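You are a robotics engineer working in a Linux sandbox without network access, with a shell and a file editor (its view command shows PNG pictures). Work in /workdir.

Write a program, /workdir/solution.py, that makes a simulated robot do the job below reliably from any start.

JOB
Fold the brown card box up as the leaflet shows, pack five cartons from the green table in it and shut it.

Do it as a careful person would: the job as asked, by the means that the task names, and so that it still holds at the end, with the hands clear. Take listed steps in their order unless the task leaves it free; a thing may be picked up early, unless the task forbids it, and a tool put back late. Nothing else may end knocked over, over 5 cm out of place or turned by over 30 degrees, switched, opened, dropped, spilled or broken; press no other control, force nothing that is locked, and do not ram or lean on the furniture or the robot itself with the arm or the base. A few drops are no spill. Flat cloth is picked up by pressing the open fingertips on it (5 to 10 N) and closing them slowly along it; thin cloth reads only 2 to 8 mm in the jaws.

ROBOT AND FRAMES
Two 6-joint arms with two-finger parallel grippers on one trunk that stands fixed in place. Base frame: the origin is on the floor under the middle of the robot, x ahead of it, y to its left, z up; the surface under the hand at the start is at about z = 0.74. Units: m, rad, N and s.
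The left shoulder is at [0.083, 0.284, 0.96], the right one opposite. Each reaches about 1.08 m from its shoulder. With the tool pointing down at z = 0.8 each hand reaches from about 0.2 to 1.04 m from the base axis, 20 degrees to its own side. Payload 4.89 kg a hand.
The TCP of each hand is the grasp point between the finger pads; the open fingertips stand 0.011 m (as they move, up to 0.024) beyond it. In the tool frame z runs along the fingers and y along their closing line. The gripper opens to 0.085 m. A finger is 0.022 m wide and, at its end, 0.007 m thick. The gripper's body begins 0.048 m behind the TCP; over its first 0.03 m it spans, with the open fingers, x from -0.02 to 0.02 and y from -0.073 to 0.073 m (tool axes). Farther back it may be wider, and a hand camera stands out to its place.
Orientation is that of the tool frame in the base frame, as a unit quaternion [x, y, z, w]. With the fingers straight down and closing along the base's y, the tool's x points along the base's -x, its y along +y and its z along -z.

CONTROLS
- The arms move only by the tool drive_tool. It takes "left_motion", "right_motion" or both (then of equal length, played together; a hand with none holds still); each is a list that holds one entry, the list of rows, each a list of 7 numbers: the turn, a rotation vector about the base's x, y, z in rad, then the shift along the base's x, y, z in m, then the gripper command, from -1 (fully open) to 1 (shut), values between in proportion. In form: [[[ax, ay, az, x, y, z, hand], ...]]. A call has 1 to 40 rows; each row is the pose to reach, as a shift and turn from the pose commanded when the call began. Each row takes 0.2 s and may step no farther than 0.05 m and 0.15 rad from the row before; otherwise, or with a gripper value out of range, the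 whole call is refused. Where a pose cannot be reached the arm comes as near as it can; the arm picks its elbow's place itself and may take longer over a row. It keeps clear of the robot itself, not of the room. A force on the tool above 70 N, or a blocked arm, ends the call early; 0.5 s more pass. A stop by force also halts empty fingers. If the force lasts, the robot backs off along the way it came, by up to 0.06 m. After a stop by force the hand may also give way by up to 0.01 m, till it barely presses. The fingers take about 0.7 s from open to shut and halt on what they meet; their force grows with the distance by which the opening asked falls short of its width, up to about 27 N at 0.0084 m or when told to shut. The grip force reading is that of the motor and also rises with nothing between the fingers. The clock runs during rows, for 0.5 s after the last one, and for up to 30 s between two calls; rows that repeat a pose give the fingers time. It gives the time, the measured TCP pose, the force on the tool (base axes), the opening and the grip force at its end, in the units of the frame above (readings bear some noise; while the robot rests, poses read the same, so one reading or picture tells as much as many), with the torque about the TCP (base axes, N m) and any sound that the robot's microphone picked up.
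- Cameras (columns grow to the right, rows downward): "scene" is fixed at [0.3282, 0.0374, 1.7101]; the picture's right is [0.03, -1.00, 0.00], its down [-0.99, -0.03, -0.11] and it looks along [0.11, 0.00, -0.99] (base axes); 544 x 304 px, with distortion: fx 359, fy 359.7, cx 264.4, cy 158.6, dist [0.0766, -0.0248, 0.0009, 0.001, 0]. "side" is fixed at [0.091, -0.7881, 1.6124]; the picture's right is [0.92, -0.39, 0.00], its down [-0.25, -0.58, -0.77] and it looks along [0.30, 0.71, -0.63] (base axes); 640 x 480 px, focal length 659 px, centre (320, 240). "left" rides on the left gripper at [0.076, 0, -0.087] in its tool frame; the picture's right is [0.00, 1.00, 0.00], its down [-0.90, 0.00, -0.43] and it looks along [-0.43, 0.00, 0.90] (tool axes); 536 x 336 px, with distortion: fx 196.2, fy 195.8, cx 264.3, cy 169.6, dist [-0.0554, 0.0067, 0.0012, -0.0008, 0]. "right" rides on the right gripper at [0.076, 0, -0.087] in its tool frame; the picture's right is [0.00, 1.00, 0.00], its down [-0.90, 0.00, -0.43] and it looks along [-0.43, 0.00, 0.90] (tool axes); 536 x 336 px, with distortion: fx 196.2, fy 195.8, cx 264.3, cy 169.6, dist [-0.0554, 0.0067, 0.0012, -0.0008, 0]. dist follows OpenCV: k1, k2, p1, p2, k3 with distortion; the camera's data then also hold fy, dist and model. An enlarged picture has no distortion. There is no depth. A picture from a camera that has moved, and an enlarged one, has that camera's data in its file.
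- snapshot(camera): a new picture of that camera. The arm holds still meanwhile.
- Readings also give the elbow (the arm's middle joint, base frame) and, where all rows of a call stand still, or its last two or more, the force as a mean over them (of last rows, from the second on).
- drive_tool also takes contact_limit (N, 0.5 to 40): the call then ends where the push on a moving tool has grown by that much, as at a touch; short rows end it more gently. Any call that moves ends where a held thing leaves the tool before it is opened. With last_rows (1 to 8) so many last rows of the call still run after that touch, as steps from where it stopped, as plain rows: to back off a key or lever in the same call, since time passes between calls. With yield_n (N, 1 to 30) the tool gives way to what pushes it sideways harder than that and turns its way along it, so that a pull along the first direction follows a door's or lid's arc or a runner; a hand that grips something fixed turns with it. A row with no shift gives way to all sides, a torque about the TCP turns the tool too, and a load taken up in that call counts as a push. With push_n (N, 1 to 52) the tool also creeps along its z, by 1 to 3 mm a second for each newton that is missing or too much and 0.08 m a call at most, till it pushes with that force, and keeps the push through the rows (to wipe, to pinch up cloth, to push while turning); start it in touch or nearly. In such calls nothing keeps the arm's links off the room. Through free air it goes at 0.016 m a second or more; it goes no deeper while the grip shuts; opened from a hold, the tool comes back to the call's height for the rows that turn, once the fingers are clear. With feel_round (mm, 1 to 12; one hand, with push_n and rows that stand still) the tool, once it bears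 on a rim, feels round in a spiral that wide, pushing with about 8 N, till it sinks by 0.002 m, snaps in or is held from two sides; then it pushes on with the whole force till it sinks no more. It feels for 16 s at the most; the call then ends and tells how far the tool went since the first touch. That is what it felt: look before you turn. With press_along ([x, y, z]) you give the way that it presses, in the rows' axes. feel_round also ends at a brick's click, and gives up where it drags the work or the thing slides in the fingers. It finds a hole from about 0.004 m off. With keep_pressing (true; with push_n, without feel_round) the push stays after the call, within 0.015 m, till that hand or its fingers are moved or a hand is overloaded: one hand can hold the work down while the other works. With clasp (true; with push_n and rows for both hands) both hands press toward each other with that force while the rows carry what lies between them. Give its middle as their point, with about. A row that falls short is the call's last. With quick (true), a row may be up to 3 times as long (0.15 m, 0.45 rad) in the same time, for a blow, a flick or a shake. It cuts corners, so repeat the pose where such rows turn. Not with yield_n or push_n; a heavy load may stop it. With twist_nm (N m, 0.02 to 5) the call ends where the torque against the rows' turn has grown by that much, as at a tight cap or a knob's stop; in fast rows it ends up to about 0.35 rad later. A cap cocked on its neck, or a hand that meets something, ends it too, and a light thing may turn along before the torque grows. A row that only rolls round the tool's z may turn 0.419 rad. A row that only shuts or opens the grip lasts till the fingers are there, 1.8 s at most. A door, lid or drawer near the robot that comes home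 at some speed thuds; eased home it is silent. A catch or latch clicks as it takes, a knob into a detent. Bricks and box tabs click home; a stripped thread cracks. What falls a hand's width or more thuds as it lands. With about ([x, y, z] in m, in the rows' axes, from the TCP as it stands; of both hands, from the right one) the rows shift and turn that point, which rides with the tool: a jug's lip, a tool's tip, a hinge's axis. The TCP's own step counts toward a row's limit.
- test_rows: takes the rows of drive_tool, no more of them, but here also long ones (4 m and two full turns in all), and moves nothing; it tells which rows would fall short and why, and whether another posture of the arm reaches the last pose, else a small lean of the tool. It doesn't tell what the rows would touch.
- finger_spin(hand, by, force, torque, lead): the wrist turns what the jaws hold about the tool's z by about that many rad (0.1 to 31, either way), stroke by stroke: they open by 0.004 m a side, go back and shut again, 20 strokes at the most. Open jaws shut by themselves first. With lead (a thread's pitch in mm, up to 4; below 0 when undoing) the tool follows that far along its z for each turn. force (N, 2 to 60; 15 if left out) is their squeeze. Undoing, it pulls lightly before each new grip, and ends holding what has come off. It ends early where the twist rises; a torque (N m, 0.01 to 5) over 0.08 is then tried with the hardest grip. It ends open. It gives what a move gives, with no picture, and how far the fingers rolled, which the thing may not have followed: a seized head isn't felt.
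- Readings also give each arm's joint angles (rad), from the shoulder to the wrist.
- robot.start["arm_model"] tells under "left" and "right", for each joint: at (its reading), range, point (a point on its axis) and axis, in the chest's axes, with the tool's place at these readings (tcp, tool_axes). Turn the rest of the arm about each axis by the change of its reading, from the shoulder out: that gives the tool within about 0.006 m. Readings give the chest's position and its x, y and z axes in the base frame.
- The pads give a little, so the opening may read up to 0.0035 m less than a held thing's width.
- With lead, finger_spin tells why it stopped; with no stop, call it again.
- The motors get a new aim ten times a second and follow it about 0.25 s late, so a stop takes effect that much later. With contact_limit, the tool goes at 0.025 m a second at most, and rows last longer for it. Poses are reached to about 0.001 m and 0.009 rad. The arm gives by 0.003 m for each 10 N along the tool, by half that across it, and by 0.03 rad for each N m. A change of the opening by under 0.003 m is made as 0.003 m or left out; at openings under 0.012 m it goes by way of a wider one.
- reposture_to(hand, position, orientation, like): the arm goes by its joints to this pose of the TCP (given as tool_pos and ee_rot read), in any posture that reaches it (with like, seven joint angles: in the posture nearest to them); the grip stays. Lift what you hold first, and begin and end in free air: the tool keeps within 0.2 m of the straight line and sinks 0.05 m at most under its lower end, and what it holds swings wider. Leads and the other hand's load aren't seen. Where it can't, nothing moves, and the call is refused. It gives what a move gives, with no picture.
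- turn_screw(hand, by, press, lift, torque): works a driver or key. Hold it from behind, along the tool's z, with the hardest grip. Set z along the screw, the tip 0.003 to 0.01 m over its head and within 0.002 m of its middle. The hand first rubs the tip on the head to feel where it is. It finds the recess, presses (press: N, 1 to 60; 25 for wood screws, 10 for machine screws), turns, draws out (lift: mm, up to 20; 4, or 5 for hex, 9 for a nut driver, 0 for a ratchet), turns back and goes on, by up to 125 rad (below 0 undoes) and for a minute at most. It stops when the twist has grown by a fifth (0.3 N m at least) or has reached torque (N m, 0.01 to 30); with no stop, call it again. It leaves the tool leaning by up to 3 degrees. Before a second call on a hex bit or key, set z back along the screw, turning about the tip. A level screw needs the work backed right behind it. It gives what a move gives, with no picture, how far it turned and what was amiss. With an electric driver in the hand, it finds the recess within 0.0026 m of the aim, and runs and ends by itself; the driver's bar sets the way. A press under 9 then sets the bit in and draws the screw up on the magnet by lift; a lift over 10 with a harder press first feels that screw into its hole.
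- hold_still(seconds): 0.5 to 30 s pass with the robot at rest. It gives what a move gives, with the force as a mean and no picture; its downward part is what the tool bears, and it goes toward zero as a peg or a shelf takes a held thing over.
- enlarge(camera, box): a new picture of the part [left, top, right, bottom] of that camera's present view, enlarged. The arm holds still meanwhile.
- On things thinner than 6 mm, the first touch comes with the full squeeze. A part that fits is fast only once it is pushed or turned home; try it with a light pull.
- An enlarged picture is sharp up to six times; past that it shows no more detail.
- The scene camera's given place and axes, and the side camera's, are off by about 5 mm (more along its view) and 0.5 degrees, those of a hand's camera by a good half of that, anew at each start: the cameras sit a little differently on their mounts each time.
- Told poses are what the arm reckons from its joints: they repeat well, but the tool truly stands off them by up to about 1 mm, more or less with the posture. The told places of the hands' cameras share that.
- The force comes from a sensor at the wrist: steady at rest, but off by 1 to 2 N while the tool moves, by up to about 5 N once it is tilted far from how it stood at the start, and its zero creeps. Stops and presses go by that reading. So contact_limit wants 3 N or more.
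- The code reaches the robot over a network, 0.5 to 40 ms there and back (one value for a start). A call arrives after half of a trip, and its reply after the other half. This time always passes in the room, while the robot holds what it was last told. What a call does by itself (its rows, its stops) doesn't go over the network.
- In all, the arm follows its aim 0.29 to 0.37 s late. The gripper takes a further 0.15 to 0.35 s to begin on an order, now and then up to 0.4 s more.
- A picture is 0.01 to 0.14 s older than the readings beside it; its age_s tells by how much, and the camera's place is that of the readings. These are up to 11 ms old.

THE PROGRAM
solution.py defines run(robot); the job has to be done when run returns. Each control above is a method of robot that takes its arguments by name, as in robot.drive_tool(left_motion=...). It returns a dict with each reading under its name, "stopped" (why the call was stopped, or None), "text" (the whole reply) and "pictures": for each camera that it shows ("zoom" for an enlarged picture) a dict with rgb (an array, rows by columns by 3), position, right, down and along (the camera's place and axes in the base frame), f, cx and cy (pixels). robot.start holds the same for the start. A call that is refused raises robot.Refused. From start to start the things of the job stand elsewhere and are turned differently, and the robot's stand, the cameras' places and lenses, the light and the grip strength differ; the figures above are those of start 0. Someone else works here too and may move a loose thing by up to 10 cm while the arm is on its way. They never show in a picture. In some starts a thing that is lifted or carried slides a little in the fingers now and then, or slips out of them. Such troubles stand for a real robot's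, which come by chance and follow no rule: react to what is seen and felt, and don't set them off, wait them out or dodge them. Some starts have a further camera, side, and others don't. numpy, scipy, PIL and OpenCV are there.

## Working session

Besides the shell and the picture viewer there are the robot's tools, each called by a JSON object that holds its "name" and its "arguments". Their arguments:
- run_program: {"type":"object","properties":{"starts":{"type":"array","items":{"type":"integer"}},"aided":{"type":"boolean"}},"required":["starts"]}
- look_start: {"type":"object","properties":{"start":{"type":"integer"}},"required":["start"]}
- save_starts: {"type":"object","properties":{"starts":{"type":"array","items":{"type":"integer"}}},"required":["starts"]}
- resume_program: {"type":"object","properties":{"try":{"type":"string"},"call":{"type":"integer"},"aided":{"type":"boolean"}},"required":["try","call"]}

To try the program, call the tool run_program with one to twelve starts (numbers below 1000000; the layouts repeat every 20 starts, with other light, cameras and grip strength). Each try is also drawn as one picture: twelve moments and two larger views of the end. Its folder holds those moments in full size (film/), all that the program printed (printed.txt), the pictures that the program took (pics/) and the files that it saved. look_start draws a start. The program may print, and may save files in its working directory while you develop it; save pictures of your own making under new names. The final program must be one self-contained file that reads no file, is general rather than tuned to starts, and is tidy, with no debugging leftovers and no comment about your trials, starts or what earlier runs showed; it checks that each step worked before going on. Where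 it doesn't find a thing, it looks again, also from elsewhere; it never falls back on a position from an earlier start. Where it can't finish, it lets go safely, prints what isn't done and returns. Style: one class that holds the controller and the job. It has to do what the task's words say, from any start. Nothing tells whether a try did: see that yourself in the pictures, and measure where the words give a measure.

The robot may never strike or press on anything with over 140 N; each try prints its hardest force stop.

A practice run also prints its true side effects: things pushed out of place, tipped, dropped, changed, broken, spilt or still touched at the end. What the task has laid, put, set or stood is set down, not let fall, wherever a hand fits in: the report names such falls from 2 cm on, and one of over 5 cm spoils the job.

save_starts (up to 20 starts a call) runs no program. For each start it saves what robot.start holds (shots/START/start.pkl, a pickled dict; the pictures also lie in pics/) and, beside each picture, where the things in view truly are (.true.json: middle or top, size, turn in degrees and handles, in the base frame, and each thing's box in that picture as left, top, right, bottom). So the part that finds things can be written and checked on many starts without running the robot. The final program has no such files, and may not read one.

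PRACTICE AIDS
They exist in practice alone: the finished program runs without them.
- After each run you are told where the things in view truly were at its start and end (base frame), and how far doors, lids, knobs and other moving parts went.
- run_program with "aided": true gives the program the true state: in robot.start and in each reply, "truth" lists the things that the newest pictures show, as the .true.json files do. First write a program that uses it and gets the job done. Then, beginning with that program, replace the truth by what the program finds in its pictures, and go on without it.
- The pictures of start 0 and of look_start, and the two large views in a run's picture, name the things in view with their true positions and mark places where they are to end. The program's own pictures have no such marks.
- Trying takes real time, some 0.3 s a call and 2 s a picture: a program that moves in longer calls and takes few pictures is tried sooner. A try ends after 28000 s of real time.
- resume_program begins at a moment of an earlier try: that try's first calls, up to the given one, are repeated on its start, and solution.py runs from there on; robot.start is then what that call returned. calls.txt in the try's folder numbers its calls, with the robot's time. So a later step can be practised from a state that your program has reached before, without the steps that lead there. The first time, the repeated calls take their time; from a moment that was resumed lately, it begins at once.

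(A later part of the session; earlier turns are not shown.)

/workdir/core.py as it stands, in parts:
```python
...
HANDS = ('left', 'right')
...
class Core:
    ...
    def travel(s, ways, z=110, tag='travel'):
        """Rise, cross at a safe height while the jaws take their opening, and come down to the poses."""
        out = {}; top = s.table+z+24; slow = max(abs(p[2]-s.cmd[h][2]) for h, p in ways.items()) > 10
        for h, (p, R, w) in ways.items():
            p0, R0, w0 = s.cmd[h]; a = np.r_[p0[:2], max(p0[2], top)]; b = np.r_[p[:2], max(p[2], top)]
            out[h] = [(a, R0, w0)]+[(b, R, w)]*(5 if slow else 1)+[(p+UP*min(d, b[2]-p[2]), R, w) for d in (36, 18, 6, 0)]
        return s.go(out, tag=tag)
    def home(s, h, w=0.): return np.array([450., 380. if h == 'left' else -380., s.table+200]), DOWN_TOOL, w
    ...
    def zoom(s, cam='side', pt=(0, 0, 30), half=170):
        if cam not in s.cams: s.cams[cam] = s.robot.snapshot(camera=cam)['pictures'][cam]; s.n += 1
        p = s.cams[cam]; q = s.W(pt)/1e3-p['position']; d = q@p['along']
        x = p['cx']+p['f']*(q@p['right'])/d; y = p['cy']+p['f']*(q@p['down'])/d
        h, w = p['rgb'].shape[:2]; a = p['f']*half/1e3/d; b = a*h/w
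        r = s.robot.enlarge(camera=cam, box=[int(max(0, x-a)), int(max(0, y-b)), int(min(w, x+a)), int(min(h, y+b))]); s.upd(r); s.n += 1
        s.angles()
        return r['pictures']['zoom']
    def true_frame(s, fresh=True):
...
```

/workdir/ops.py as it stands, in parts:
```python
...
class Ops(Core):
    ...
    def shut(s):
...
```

```bash
cd /workdir && cat ops.py && cat e13.py && cat mk.sh lg mont.py
```

```text
MID = 1.4
class Ops(Core):
    def best(s, h, poses): return min(poses, key=lambda p: s.roll(h, p))
    def hand_on(s, side): return 'left' if (s.axes@side)[1] > 0 else 'right'
    def carton_pose(s, h, c, yaw, z, w):
        ps = [(np.r_[c, s.table+z+tip_reach(w)], Rot.from_euler('z', yaw+k*np.pi)*DOWN_TOOL, w) for k in (0, 1)]
        return s.best(h, ps)
    def move_carton(s, c, yaw, c2, yaw2):
        h = 'left' if c2[1] > 0 else 'right'
        s.travel({h: s.carton_pose(h, c, yaw, 45, 50)}, z=70)
        s.go({h: s.carton_pose(h, c, yaw, 8, 50)}, step=15)
        p = s.carton_pose(h, c, yaw, 8, 21); s.go({h: p}, wait=1.0, tag='grip'); log('grip force', s.last[h+'_grip_force'])
        s.travel({h: s.carton_pose(h, c2, yaw2, 16, 21)}, z=50)
        s.go({h: s.carton_pose(h, c2, yaw2, 8.5, 21)}, step=4)
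        s.go({h: s.shifted(h, (0, 0, 0), 40)}, wait=0.6); s.go({h: s.shifted(h, (0, 0, 70))})
    def side_of(s, h): return V if h == s.Lh else -V
    def press(s, h, mm=21): s.go({h: s.shifted(h, (0, 0, -mm))}, step=4, tag='press')
    def hold(s, h, v, a=0., w=85., deg=25, others={}):
        """Press the card on the table with both open fingertips."""
        out = s.side_of(h); s.travel({h: s.at((a, v, 16), s.rot(out, out, deg), w), **others}); s.press(h)
    def unhold(s, h): s.go({h: s.shifted(h, (0, 0, 21))}, step=5)
    def leaning(s, h, p, out, deg, w=0., finger=None):
        side = np.cross(out, UP)
        return s.best(h, [s.at(p, s.rot(k*side, out, deg), w, finger) for k in (1, -1)])
    def lift_edge(s, h, R, hinge, out, length, top, squeeze=4., split=1):
        """hinge: point on the crease at table level. The finger stands 8 mm over the table beside the edge."""
        P = lambda r, a, d: s.at(hinge+out*(r*cosd(a)+d*sind(a))+UP*(MID+r*sind(a)-d*cosd(a)), R, 85, out)
        s.go({h: [P(length+6, 0, 3.2), P(length-squeeze, 0, 3.2)]}, step=3, tag='edge')
        a0 = np.degrees(4/length); s.go({h: [P(length-squeeze, 0, 1.4), P(length-squeeze, a0, 1.4)]}, step=1, tag='start')
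        for part in np.array_split(np.linspace(a0, top, int(np.radians(top)*length/2.5)), split):
            s.go({h: [P(length-squeeze, a, 1.4) for a in part]}, tag='lift')
            if split > 1: s.peek('scene')
    def push_pose(s, R, hinge, out, length, a, w=85, finger=None):
        finger = out if finger is None else finger
        if a >= 90: r = length-7; p = out*(r*cosd(a)+MID*sind(a))+UP*(MID+r*sind(a)-MID*cosd(a))
        else: p = out*(length*cosd(a)+MID*sind(a))+UP*max(0, MID+length*sind(a)-9)
        return s.at(hinge+p, R, w, finger)
    def side_wall(s, k, top=157):
        out = k*A; h = s.hand_on(out); g = HANDS[h == 'left']; hinge = 96.5*out
        beside = s.leaning(h, hinge+52*out+8*UP, out, 4, 85, out); R = beside[1]
        s.travel({g: s.leaning(g, -50*out+12*UP, -out, 20), h: beside}); s.press(g)
        s.loosen(h, R, hinge+45*out, out, 45)
        P = lambda r, a, d: s.at(hinge+out*r*cosd(a)+UP*(MID+r*sind(a)-d), R, 85, out)
        s.go({h: [P(51, 0, 2), P(41, 0, 2)]}, step=3, tag='edge2')
        s.go({h: [P(41, a, 2+a/7) for a in np.linspace(0, 45, 14)]}, tag='lift2')
        s.go({h: [s.push_pose(R, hinge, out, 45, a, max(40, 85-(a-50))) for a in np.r_[np.linspace(55, 133, 14), np.linspace(136, top, 8)]]}, tag='over'); s.zoom(); s.still(9)
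        s.go({h: [s.push_pose(R, hinge, out, 45, a, 40) for a in np.linspace(140, 65, 7)]}, tag='back')
        s.unhold(g)
    def drag(s, k, c, lid_dir):
        out = k*A; h = s.hand_on(out); g = HANDS[h == 'left']
        v0 = s.axes[:, 1]; turn = wrap(lid_dir-np.arctan2(v0[1], v0[0]))
        def moved(pose, t):
            Q = Rot.from_euler('z', turn*t); mid0 = s.W((0, 40, 0)); mid1 = np.r_[c, s.table]+Rot.from_euler('z', turn).apply(mid0-s.origin)
            return mid0+(mid1-mid0)*t+Q.apply(pose[0]-mid0), Q*pose[1], pose[2]
        R = min([s.rot(j*V) for j in (1, -1)], key=lambda R: max(s.roll(h, moved(s.at(96.5*out, R), t)) for t in np.linspace(0, 1, 7)))
        s.travel({g: s.home(g), h: s.at(99*out+22*UP, R, 40)})
        p = s.at(96.5*out+22*UP, R, 0); s.go({h: p}, wait=1.0, tag='pinch')
        s.go({h: [moved(p, t) for t in np.linspace(0, 1, 16)]}, tag='drag', turn=0.1)
        s.set_frame(c, lid_dir)
        s.go({h: s.shifted(h, (0, 0, 0), 30)}, wait=0.8); s.go({h: s.shifted(h, (0, 0, 80))})
    def ear_pose(s, k, j, b, r=42, wall=86):
        d = k*A*cosd(wall)+UP*sind(wall); n = -k*A*sind(wall)+UP*cosd(wall)
        e = j*V*cosd(b)+n*sind(b); m = -n*cosd(b)+j*V*sind(b)
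        p = k*96.5*A+j*51.1*V+MID*UP+r*e+MID*m+8*d
        flat = unit(m*[1, 1, 0]); R = s.rot(j*V, flat, 12+10*max(0, cosd(b)))
        return s.at(p+flat*(10*abs(flat[1])+6.5*abs(flat[0])), R)
    def ears(s, j, top=150):
        h = s.Lh if j > 0 else s.Fh; g = HANDS[h == 'left']
        for k in (1, -1):
            first = s.ear_pose(k, j, -27)
            if k > 0: s.hold(g, -j*77, others={h: first})
            else: s.travel({h: first}, z=65)
            s.go({h: [s.ear_pose(k, j, b) for b in np.linspace(-18, top, 22)]}, tag='ear'); s.still(7)
            s.go({h: [s.ear_pose(k, j, b) for b in np.linspace(top, 62, 9)]}, tag='back')
        s.unhold(g)
    def loosen(s, h, R, edge, out, length, rise=16):
        """Lift a flat panel's edge a little by friction and let it down slowly: it then stays clear of the table."""
        P = lambda d, z: s.at(edge+out*(d-z*z/(2*length))+UP*z, R, 85, out)
        s.go({h: [P(6, -1.8), P(-4, -1.8)]}, step=3, tag='edge')
        s.go({h: [P(-4, 0), P(-4, 4)]}, step=1); s.go({h: P(-4, rise)}, step=2.5, wait=1.5, tag='lifted')
        s.go({h: [P(-3, 7), P(1, 3), P(6, 3)]}, step=2)
    def chain(s, wall, bend, r):
        d = lambda a: -V*cosd(a)+UP*sind(a)
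        first = min(bend/2, 10)+np.clip(0.93*(bend-20), 0, 82)
        return -54.6*V+MID*UP+45.4*d(wall)+6.4*d(wall+first)+r*d(wall+bend)-MID*d(wall+bend+90)
    def roll_pose(s, wall, bend, r=28, lean=20):
        """The shut fingers' end on the inner wall."""
        a = wall+bend; normal = -V*sind(a)-UP*cosd(a)
        return s.at(s.chain(wall, bend, r)+normal*10*abs(sind(a+lean)), s.rot(-V, -V, lean))
    def front(s):
        h, g = s.Fh, s.Lh; edge = -148.6*V
        beside = s.leaning(h, edge-7*V+8*UP, -V, 4, 85, -V); R = beside[1]
        s.travel({g: s.at(40*V+16*UP, s.rot(V, V, 35)), h: beside}); s.press(g, 22)
        s.loosen(h, R, edge, -V, 94)
        def up(w):
            p = s.chain(w, min(1.5*w, 20), 42.2)+4*V*max(0, 1-w/40)-UP*min(9, 1+w/5)
            return s.at(p, R, min(85, 130-w*1.1), -V)
        s.go({h: [s.at(edge-6*V-UP, R, 85, -V), up(0)]}, step=3, tag='edge2')
        s.go({h: [up(w) for w in [1, 2, 3, 4, 6, 8, 10, 12, 14, *range(17, 45, 3), *range(48, 82, 4)]]}, tag='up'); s.peek(g)
        s.still(3); s.go({h: [up(w) for w in (70, 55, 40, 30)]}); s.peek(g)
        p, R, _ = s.roll_pose(40, 8); s.travel({h: (p-s.axes@V*45, R, 0)}, z=100)
        s.go({h: [s.roll_pose(w, 0.2*w) for w in np.linspace(40, 90, 11)]}, step=10, tag='wall'); s.peek(g)
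        way = np.array([(90, 18, 28, 20), (93, 72, 30, 20), (82, 80, 28, 20), (70, 90, 27, 20), (70, 120, 30, 14), (80, 128, 37, 8), (88, 140, 38, 2)])
        for b0, b1 in zip(way, way[1:]):
            s.go({h: [s.roll_pose(*b) for b in np.linspace(b0, b1, 9)[1:]]}, tag=f'roll{b1}')
            if np.linalg.norm(s.force(h)) > 55: raise Failed('jam')
        s.peek(g); s.press(g, 5)
        R = s.rot(-V, -V, -4)
        s.go({h: [s.at((0, -13, 14), R), s.at((0, -13, 4), R)]}, step=3, tag='down'); s.peek(g)
        for v, z in ((-20, 4), (-24, 4.5), (-28, 5), (-32, 5.5), (-36, 6), (-40, 6), (-44, 6), (-48, 6)):
            s.go({h: s.at((0, v, z), R)}, step=2, tag=f'push{v}'); s.peek(g)
            if np.linalg.norm(s.force(h)) > 45: break
        s.go({h: s.shifted(h, (0, 15, 0))}, step=5); s.go({h: s.shifted(h, (0, 0, 70))}); s.peek(g)
        s.unhold(g)
    def peek(s, cam):
        s.zoom('side', (0, -60, 30), 130)
    # ---- lid
    def catch(s, h, R, edge, out, length):
        """Press on a flat panel's edge, lift it by friction and let it down: it then stays clear of the table."""
        free = s.force(h)@out; shift = 0.
        P = lambda d, z: s.at(edge+out*(shift+d-z*z/(2*length))+UP*z, R, 85, out)
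        s.go({h: [P(6, -1.8), P(-3, -1.8)]}, step=3, tag='edge')
        for _ in range(4):
            miss = 12-(s.force(h)@out-free)
            if abs(miss) < 2: break
            shift -= np.clip(miss/3, -3, 3); s.go({h: P(-3, -1.8)}, step=1.5, tag='edge+')
        s.go({h: [P(-3, 0), P(-3, 4)]}, step=1); s.go({h: P(-3, min(16, 0.35*length))}, step=2.5, wait=1.5, tag='lifted')
        s.go({h: [P(-2, 7), P(2, 3), P(7, 3)]}, step=2); log('shift', shift)
        return shift+0.7
    def flip(s, h, hinge, out, length, holder, top, seconds):
        g = HANDS[h == 'left']
        beside = s.leaning(h, hinge+(length+7)*out+8*UP, out, 4, 85, out); R = beside[1]
        s.travel({g: holder, h: beside}); s.press(g, 23)
        hinge = hinge+out*s.catch(h, R, hinge+length*out, out, length)
        def P(a, gap=0):
            squeeze = np.interp(a, [0, 25, 50], [4, 3.5, 0]); below = np.interp(a, [0, 32, 55], [2, 2.5, 9])
            return s.at(hinge+out*(length*cosd(a)+MID*sind(a)-squeeze+gap)+UP*(MID+length*sind(a)-below), R, 85, out)
        s.go({h: [P(0, 10), P(0)]}, step=3, tag='edge2')
        s.go({h: [P(a) for a in (1, 2, 3.5, 5, 7, *range(10, 26, 3))]}, tag='lift2')
        s.go({h: [P(a) for a in range(28, 56, 3)]}, tag='lift3')
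        s.go({h: s.shifted(h, (0, 0, 0), 55)}, wait=1.6, tag='over'); s.peek(hinge)
        start = s.on_panel(R, hinge+12*out, out, length-13, 40); above = (np.r_[start[0][:2], s.table+length+32], R, 0)
        s.go({h: [s.shifted(h, out*20), s.shifted(h, out*20+UP*(length-8))]}, step=10)
        s.go({h: [above]*5+[start]}, step=15)
        s.go({h: [s.on_panel(R, hinge, out, length-13, a) for a in np.r_[np.linspace(45, top-24, 14), np.linspace(top-21, top, 8)]]}, tag='crease'); s.peek(hinge); s.still(seconds)
        s.go({h: [s.on_panel(R, hinge, out, length-13+min(12, (top-a)/4), a) for a in np.linspace(top, 100, 7)]+[s.at(hinge+out*20+UP*(length+8), R)]}, step=8, tag='back'); s.peek(hinge)
        s.unhold(g)
    def touch(s, p, normal, R, w=0., finger=None):
        """Pose in which the shut fingers' end, centred over p, just touches the face through p."""
        hull = np.array([(6.5, 5.8, 0), (9.7, 5.8, 1.3), (11, 5.8, 4.5), (7, 10.8, 6.5), (7, 12.8, 11.5)])
        n = R.inv().apply(s.axes@normal)
        return s.at(p+normal*max(hull@[abs(n[0]), abs(n[1]), n[2]]), R, w, finger)
    def on_panel(s, R, hinge, out, r, a):
        normal = out*sind(a)-UP*cosd(a); p, R, w = s.touch(hinge+MID*UP+r*(out*cosd(a)+UP*sind(a))+MID*normal, normal, R)
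        return np.r_[p[:2], max(p[2], s.table+27)], R, w
    def wing(s, k, top=165):
        s.flip(s.Lh, np.array([92.2*k, 163, 0]), k*A, 36.8, s.at((-35*k, 112, 14), s.rot(-V, -V, 28)), top, 8)
    def flap(s):
        s.flip(s.Lh, 198.5*V, V, 37.5, s.at((0, 110, 14), s.rot(-V, -V, 30)), 116, 5)
    def lid_point(s, wall, bend, along, flap=0., down=0.):
        """A point on the outer face of the lid, or of the flap, and that face's normal."""
        d = lambda a: V*cosd(a)+UP*sind(a); a = wall+bend; normal = d(a+(flap if down else 0)-90)
        return 54.5*V+MID*UP+45.1*d(wall)+along*d(a)+down*d(a+flap)+MID*normal, normal
    def rim_pose(s): return s.at((0, -46, 58), s.rot(-V, -V, 25))
    def back_wall(s):
        h, g = s.Lh, s.Fh; d = lambda a: V*cosd(a)+UP*sind(a)
        def grasp(w, opening=0., out=0.):
            bend = min(0.6*w, 9); flap = 67-min(w/3, 15); p, normal = s.lid_point(w, bend, 98.9, flap, 20+out)
            return s.at(p-MID*normal, s.leaning(h, (0, 150, 60), V, 90-w-bend-flap+1e-6)[1], opening)
        s.travel({g: s.rim_pose(), h: grasp(0, 34, 24)}); s.press(g, 18)
        s.go({h: grasp(0, 34, 3)}, step=8); s.go({h: grasp(0)}, wait=1.2, tag='pinch')
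        s.go({h: [grasp(w) for w in range(2, 56, 3)]}, tag='raise'); s.peek(120*V+50*UP, 180)
        s.still(5); s.go({h: [grasp(w) for w in range(50, 28, -4)]}, tag='down'); s.peek(120*V+50*UP, 180)
        s.go({h: s.shifted(h, (0, 0, 0), 40)}, wait=1.2); s.go({h: grasp(28, 40, 60)}, step=15); s.peek(120*V+50*UP, 180)
    def shut(s):
        h, g = s.Lh, s.Fh; pk = lambda: s.peek(20*V+60*UP, 170)
        tilted = lambda lean: s.leaning(h, (0, 100, 60), V, lean)[1]
        R = tilted(35); axis = V*sind(35)+UP*cosd(35); across = V*cosd(35)-UP*sind(35)
        corner = lambda w, b: s.at(s.lid_point(w, b, 98.9)[0]-22*axis+12.8*across, R)
        p, R, _ = corner(19, 5)
        s.travel({g: s.rim_pose(), h: (p+s.axes@V*20, R, 0)}, z=170); s.press(g, 18)
        s.go({h: [corner(w, 5+w/20) for w in range(19, 70, 4)]}, tag='ramp'); pk()
        on_lid = lambda w, b, along, opening: s.touch(*s.lid_point(w, b, along), R, opening, -V)
        s.go({h: [on_lid(*x, 0) for x in np.linspace((72, 9, 74), (85, 10, 66), 6)]}, tag='upright'); pk()
        s.go({h: [on_lid(85, 10, 66, w) for w in np.linspace(0, 68, 12)]}, wait=0.6, tag='opened'); pk()
        for b0, b1 in ((12, 35), (35, 47)):
            s.go({h: [on_lid(92, b, 66, 68) for b in np.linspace(b0, b1, 9)]}, tag=f'roll{b1}'); pk()
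        s.unhold(g); s.go({g: s.shifted(g, (0, -45, 10))})
        def straddle(opened):
            heel = np.array([0, 55.9, 36.]); toe = s.lid_point(90, 90-opened, 62)[0]
            return s.at(toe, tilted(np.degrees(np.arctan2(toe[2]-heel[2], heel[1]-toe[1]))), 68, -V)
        s.go({h: [on_lid(91, 54, 64, 68), straddle(30), straddle(28)]}, step=3, tag='straddle'); pk()
        R2 = s.rot(-V, -V, 15)
        guide = lambda opened, flap: s.touch(*s.lid_point(90, 90-opened, 98.9, flap, np.interp(flap-opened, [20, 75], [24, 27])), R2)
        s.go({g: [s.at((0, -95, 100), R2), guide(33, 45), guide(28, 55)]}, step=15)
        for f0, f1 in ((55, 85), (85, 110)):
            s.go({g: [guide(28, f) for f in np.linspace(f0, f1, 8)]}, tag=f'flap{f1}'); pk()
        steps = np.linspace((28, 110), (19, 107), 10)
        s.go({g: [guide(*x) for x in steps], h: [straddle(x[0]) for x in steps]}, tag='tuck'); pk()
        s.go({g: [s.shifted(g, (0, -12, 2)), s.shifted(g, (0, -12, 40)), s.at((0, -30, 92), R2)]}, step=15); pk()
        s.go({g: s.at((0, -30, 70), R2)}, step=4, tag='take')
        s.go({h: s.shifted(h, (0, 30, 60))})
        for z in (58, 51, 47):
            s.go({g: s.at((0, -28, z), R2)}, step=3, tag=f'shut{z}'); pk()
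        s.still(5); s.go({g: s.shifted(g, (0, 0, 40))}, step=5); pk()
    def peek(s, pt=None, half=130):
        s.zoom('side', (0, -60, 30) if pt is None or isinstance(pt, str) else pt, half)
def run(robot):
    s = Ops(robot); s.true_frame()
    s.wing(1); s.wing(-1); s.flap(); s.back_wall(); s.unhold(s.Fh)
    s.travel({h:s.home(h) for h in HANDS}, z=170); s.true_frame(); s.zoom()
    P=[((420,420),0),((540,420),0),((660,420),0),((420,-481),0),((602,-372),-33)]
    yaw=np.arctan2(s.axes[1,1],s.axes[0,1])
    for (c,y),a,a2 in zip(P,(-62,-24,14.5,38.5,62),(-62,-24,0,23.5,62)):
        h='left' if c[1]>0 else 'right'; c=np.array(c,float); y=np.radians(y); c2=s.W((a,4,0))[:2]
        s.travel({h: s.carton_pose(h, c, y, 45, 50), HANDS[h=='left']: s.home(HANDS[h=='left'])}, z=170)
        s.go({h: s.carton_pose(h, c, y, 10, 50)}, step=15)
        s.go({h: s.carton_pose(h, c, y, 10, 21)}, wait=1.0, tag='grip'); log('grip force', s.last[h+'_grip_force'])
        s.travel({h: s.carton_pose(h, c2, yaw, 40, 21)}, z=170)
        s.go({h: [s.carton_pose(h, c2, yaw, 14.5, 21)]+[s.carton_pose(h, s.W((a2,4,0))[:2], yaw, z, 21) for z in (14.5,13)]}, step=4, tag='set')
        s.go({h: s.shifted(h, (0, 0, 0), 26)}, wait=0.8); s.go({h: s.shifted(h, (0, 0, 70))}, step=15)
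    s.travel({h:s.home(h) for h in HANDS}, z=170); s.true_frame(); s.zoom()
#!/bin/bash
cat core.py ops.py "$1" > solution.py
#!/bin/bash
d=$(ls -d runs/${1}* | tail -1); cat $(find $d -name log.txt); grep -A12 Traceback $d/printed.txt | tail -12
#!/usr/bin/env python3
# usage: mont.py [run prefix or -] [cols] [width] [first] [last] [glob]
import sys,glob,numpy as np,cv2
a=sys.argv[1:]+[None]*6
d=sorted(glob.glob('runs/*'))[-1] if a[0] in(None,'-') else sorted(glob.glob('runs/'+a[0]+'*'))[0]
cols=int(a[1] or 3);w=int(a[2] or 520)
fs=[f for f in sorted(glob.glob(d+'/'+(a[5] or 'pics/*.png'))) if '/000_' not in f]
print(d,len(fs))
fs=fs[int(a[3] or 0):(int(a[4]) if a[4] and a[4]!='-' else None)]
ims=[]
for f in fs:
    i=cv2.imread(f);i=cv2.resize(i,(w,int(i.shape[0]*w/i.shape[1])),interpolation=cv2.INTER_AREA)
    i=(255*(i/255.)**0.75).astype(np.uint8)
    cv2.putText(i,f.split('/')[-1][:-4],(4,16),0,0.5,(0,255,255),1);ims.append(i)
rows=[]
for k in range(0,len(ims),cols):
    r=ims[k:k+cols];h=max(i.shape[0] for i in r)
    r=[np.pad(i,((0,h-i.shape[0]),(0,0),(0,0))) for i in r]+[np.zeros((h,w,3),np.uint8)]*(cols-len(r))
    rows.append(np.hstack(r))
cv2.imwrite('m1.png',np.vstack(rows))
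```

```bash
cd /workdir && cat e14.py; ls runs | tail -5; cat > e15.py <<'E'
def run(robot):
    s = Ops(robot); s.true_frame()
    s.shut()
    s.travel({h:s.home(h) for h in HANDS}, z=170); s.true_frame(); s.zoom()
E
./mk.sh e15.py; tail -3 runs/032*/calls.txt
```

```text
def run(robot):
    s = Ops(robot); s.true_frame()
    c = s.robot.snapshot(camera='side')['pictures']['side']; s.cams['side']=c
    p=np.array([450.,-200,1000]); al=unit(p/1e3-c['position']); y=unit(np.cross(al,UP)); z=np.cross(al,y); z*=-np.sign(z[2])
    out={}
    for name,Rm,w in (('y0',np.array([np.cross(y,z),y,z]).T,0),('y23',np.array([np.cross(y,z),y,z]).T,23)):
        R=Rot.from_matrix(Rm)
        if s.roll('right',(p,R))>2.6: R=R*Rot.from_euler('z',np.pi)
        s.go({'right':(p,R,w)},wait=1.5)
        for half in (45,110):
            im=s.zoom('side',s.L(p-R.apply(UP)*(0 if half<50 else 30)),half); out[name,half]=(im,s.measured('right'),s.last['right_gripper_width'])
    R=R*Rot.from_euler('z',np.pi/2*(1 if s.roll('right',(p,R*Rot.from_euler('z',np.pi/2)))<2.6 else -1))
    s.go({'right':(p,R,0)},wait=1.5)
    for half in (45,170):
        im=s.zoom('side',s.L(p-R.apply(UP)*(0 if half<50 else 60)),half); out['x',half]=(im,s.measured('right'),0)
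    pickle.dump(out,open('fing.pkl','wb'))
028_start14
029_start14
030_start14
031_start14
032_start14
277 640.8 s drive_tool
278 640.9 s snapshot
279 640.9 s enlarge
```

{"name": "resume_program", "arguments": {"try": "032_start14", "call": 279, "aided": true}}

```text
start 14: the program ran to its end; ended at 698 s after 41 calls; force stops 0; side effects: none; picture: runs/033_start14/film.png
truly, at the start (base frame, m): brown card box middle [0.545, -0.071, 0.741], turned -86.0 degrees; carton middle [0.485, 0.217, 0.751], turned -31.0 degrees; brown card box inside top [0.546, -0.071, 0.743], turned -86.0 degrees; carton middle [0.656, 0.24, 0.751], turned -30.0 degrees; carton middle [0.602, -0.372, 0.751], turned -33.0 degrees; carton middle [0.624, -0.258, 0.751], turned 27.0 degrees; carton middle [0.653, 0.136, 0.751], turned -16.0 degrees; brown card box left side middle [0.537, 0.047, 0.741], turned to 0.0 degrees (shut 90.0, open 0.0); brown card box left back ear middle [0.613, 0.052, 0.741], turned to 0.0 degrees (shut 90.0, open 0.0); brown card box left front ear middle [0.457, 0.042, 0.741], turned to -0.0 degrees (shut 90.0, open 0.0); brown card box left lid wing middle [0.689, 0.046, 0.741], turned to 0.0 degrees (shut 90.0, open 0.0); brown card box back wall middle [0.622, -0.066, 0.741], turned to -0.0 degrees (shut 90.0, open 0.0); brown card box front wall middle [0.467, -0.076, 0.741], turned to -0.0 degrees (shut 90.0, open 0.0); brown card box right back ear middle [0.629, -0.185, 0.741], turned to 0.0 degrees (shut 90.0, open 0.0); brown card box wall top middle [0.442, -0.078, 0.741], turned to -0.0 degrees (shut 90.0, open 0.0); brown card box right lid wing middle [0.703, -0.169, 0.741], turned to 0.0 degrees (shut 90.0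, open 0.0)
truly, at the end (base frame, m): brown card box middle [0.538, -0.037, 0.741], turned -1.0 degrees; carton middle [0.562, -0.033, 0.754], turned 89.0 degrees; brown card box inside top [0.538, -0.035, 0.743], turned -1.0 degrees; carton middle [0.477, -0.031, 0.754], turned -92.0 degrees; carton middle [0.501, -0.032, 0.754], turned -90.0 degrees; carton middle [0.524, -0.033, 0.754], turned -91.0 degrees; carton middle [0.601, -0.034, 0.754], turned 89.0 degrees; brown card box wall top middle [0.537, -0.088, 0.787], turned to 85.2 degrees (shut 90.0, open 0.0); brown card box front wall middle [0.537, -0.092, 0.764], turned to 89.4 degrees (shut 90.0, open 0.0); brown card box inner wall middle [0.537, -0.085, 0.765], turned to 93.8 degrees (shut 90.0, open 0.0); brown card box lid flap middle [0.537, -0.08, 0.765], turned to 85.0 degrees (shut 90.0, open 0.0); brown card box left side middle [0.442, -0.034, 0.764], turned to 89.5 degrees (shut 90.0, open 0.0); brown card box left lid wing middle [0.448, -0.029, 0.769], turned to 95.1 degrees (shut 90.0, open 0.0); brown card box lid middle [0.539, -0.03, 0.785], turned to 94.6 degrees (shut 90.0, open 0.0); brown card box left back ear middle [0.469, 0.017, 0.764], turned to 89.4 degrees (shut 90.0, open 0.0); brown card box back wall middle [0.54, 0.019, 0.764], turned to 87.3 degrees (shut 90.0, open 0.0)
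truly, parts that move: brown card box left side turns from 90 (shut) to 0 (open) degrees: 0 at the start, 0 to 89.5 on the way, 89.5 at the end; brown card box left back ear turns from 90 (shut) to 0 (open) degrees: 0 at the start, 0 to 90.1 on the way, 89.4 at the end; brown card box left front ear turns from 90 (shut) to 0 (open) degrees: -0 at the start, -0 to -0 on the way, -0 at the end; brown card box left lid wing turns from 90 (shut) to 0 (open) degrees: 0 at the start, 0 to 161.8 on the way, 95.1 at the end; brown card box back wall turns from 90 (shut) to 0 (open) degrees: -0 at the start, -0.1 to 90.6 on the way, 87.3 at the end; brown card box front wall turns from 90 (shut) to 0 (open) degrees: -0 at the start, -0 to 89.8 on the way, 89.4 at the end; brown card box right back ear turns from 90 (shut) to 0 (open) degrees: 0 at the start, 0 to 90.1 on the way, 89.4 at the end; brown card box wall top turns from 90 (shut) to 0 (open) degrees: -0 at the start, -0 to 85.2 on the way, 85.2 at the end
```

```bash
cd /workdir && ./lg; ./mont.py - 4 480 0 - 'pics/*zoom.png'; cat runs/033*/printed.txt | head
```

```text
frame [537.9 -40.1] 88.9
#2 t=646 travel |l [-0 206 30] F[-0.3 -0.9 -0.7] w0.0 |r [0 -47 58] F[1.7 -1.1 0.1] w0.0
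#3 t=648 press |r [0 -46 51] e[0.2 -0.5 11.2] F[-4.5 -1.0 27.6] w0.0
#4 t=652 ramp |l [-0 96 113] F[-0.4 0.8 -1.2] w0.0 |r F[-3 -2 27]
     ('[0 0 2]', -1.0, 0) bw=68 fw=89 iw=94 llw=96 lid=8 flap=66 rlw=97 rs=89 wt=85
#7 t=654 upright |l [-0 59 113] F[0.5 0.7 -1.0] w0.0 |r F[-3 -1 27]
     ('[0 0 2]', -1.0, 0) bw=86 fw=89 iw=94 llw=96 lid=8 flap=66 rlw=97 rs=89 wt=85
#9 t=658 opened |l [-0 87 94] F[0.1 -0.3 -0.2] w68.8 |r F[-1 -1 28]
     ('[0 0 2]', -1.0, 0) bw=87 fw=89 iw=94 lbe=89 llw=96 lid=7 flap=66 rlw=97 wt=85
#11 t=660 roll35 |l [0 44 83] F[0.6 1.8 0.1] w68.8 |r F[-1 -3 28]
     ('[1 0 2]', -1.0, 1) bw=91 fw=89 iw=94 lbe=90 llw=96 lid=35 flap=66 rbe=90 wt=85
#13 t=662 roll47 |l [0 33 73] F[0.6 2.0 1.3] w69.2 |r F[-1 -2 27]
     ('[1 0 2]', -1.0, 0) bw=91 fw=89 iw=94 lbe=90 llw=96 lid=47 flap=65 rbe=90 wt=85
#15 t=664  |l F[-1 2 4] |r [0 -47 61] F[2.3 -4.2 -0.6] w0.0
#16 t=665  |r [-0 -92 71] F[1.8 -1.2 0.1] w0.0
#17 t=667 straddle |l [1 28 58] e[0.6 0.2 1.2] F[-0.1 -0.8 1.5] w69.2 |r F[2 -1 -0]
     ('[0 -5 1]', -2.0, 0) bw=90 fw=89 iw=94 lbe=90 llw=96 lid=57 flap=55 rbe=90 wt=85
#19 t=669  |r [0 -56 85] F[0.9 -2.0 1.7] w0.0
#20 t=671 flap85 |r [1 -53 76] F[2.0 -2.4 2.4] w0.0
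     ('[1 -3 1]', -2.0, 0) bw=85 fw=89 iw=94 lbe=89 llw=96 lid=72 flap=73 rbe=89 wt=85
#22 t=674 flap110 |l F[-0 3 -1] |r [0 -49 69] e[0.1 -2.3 1.3] F[3.2 -6.1 2.8] w0.0
     ('[1 -1 1]', -2.0, 0) bw=85 fw=89 iw=94 lbe=89 llw=96 lid=74 flap=100 rbe=89 wt=85
#24 t=676 tuck |l [0 27 53] F[0.3 2.1 -0.1] w69.2 |r [0 -52 53] e[-0.1 -1.8 0.4] F[2.3 -4.8 1.5] w0.0
     ('[1 0 1]', -2.0, 0) bw=86 fw=89 iw=94 lbe=89 llw=95 lid=82 flap=96 rbe=89 wt=85
#26 t=678  |r [-0 -31 92] F[1.5 -0.4 0.1] w0.0
     ('[0 -1 1]', -2.0, 0) bw=86 fw=89 iw=94 lbe=89 llw=95 lid=82 flap=93 rbe=89 wt=85
#28 t=680 take |r [0 -31 70] F[0.8 -1.4 0.8] w0.0
#29 t=681  |l [0 56 112] F[-0.2 -0.8 -1.4] w68.8
#30 t=683 shut58 |r [-0 -29 58] F[1.4 -1.6 0.9] w0.0
     ('[1 2 1]', -2.0, 0) bw=87 fw=89 iw=94 llw=95 lid=89 flap=90 rlw=96 rs=89 wt=85
#32 t=684 shut51 |r [-0 -29 52] e[-0.1 -1.2 0.7] F[1.3 -2.3 1.6] w0.0
     ('[1 2 1]', -1.0, 0) bw=87 fw=89 iw=94 llw=95 lid=92 flap=87 rlw=96 rs=89 wt=85
#34 t=685 shut47 |r [-0 -29 48] F[1.1 -2.1 2.4] w0.0
     ('[0 3 1]', -1.0, 0) bw=87 fw=89 iw=94 llw=95 lid=94 flap=85 rlw=96 rs=89 wt=85
#37 t=693  |r [-0 -28 87] F[0.9 -0.3 -0.3] w0.0
     ('[0 3 1]', -1.0, 0) bw=87 fw=89 iw=94 lbe=89 llw=95 lid=95 flap=85 rbe=89 wt=85
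#39 t=698 travel |l [-95 418 176] F[0.4 -1.0 -0.2] w0.0 |r [-82 -342 176] F[0.9 -0.6 -0.4] w0.0
frame [538.3 -36.6] 88.67
     ('[-0 -0 1]', -1.0, 0) bw=87 fw=89 iw=94 lbe=89 llw=95 ls=90 lid=95 flap=85 wt=85
runs/033_start14 16
```

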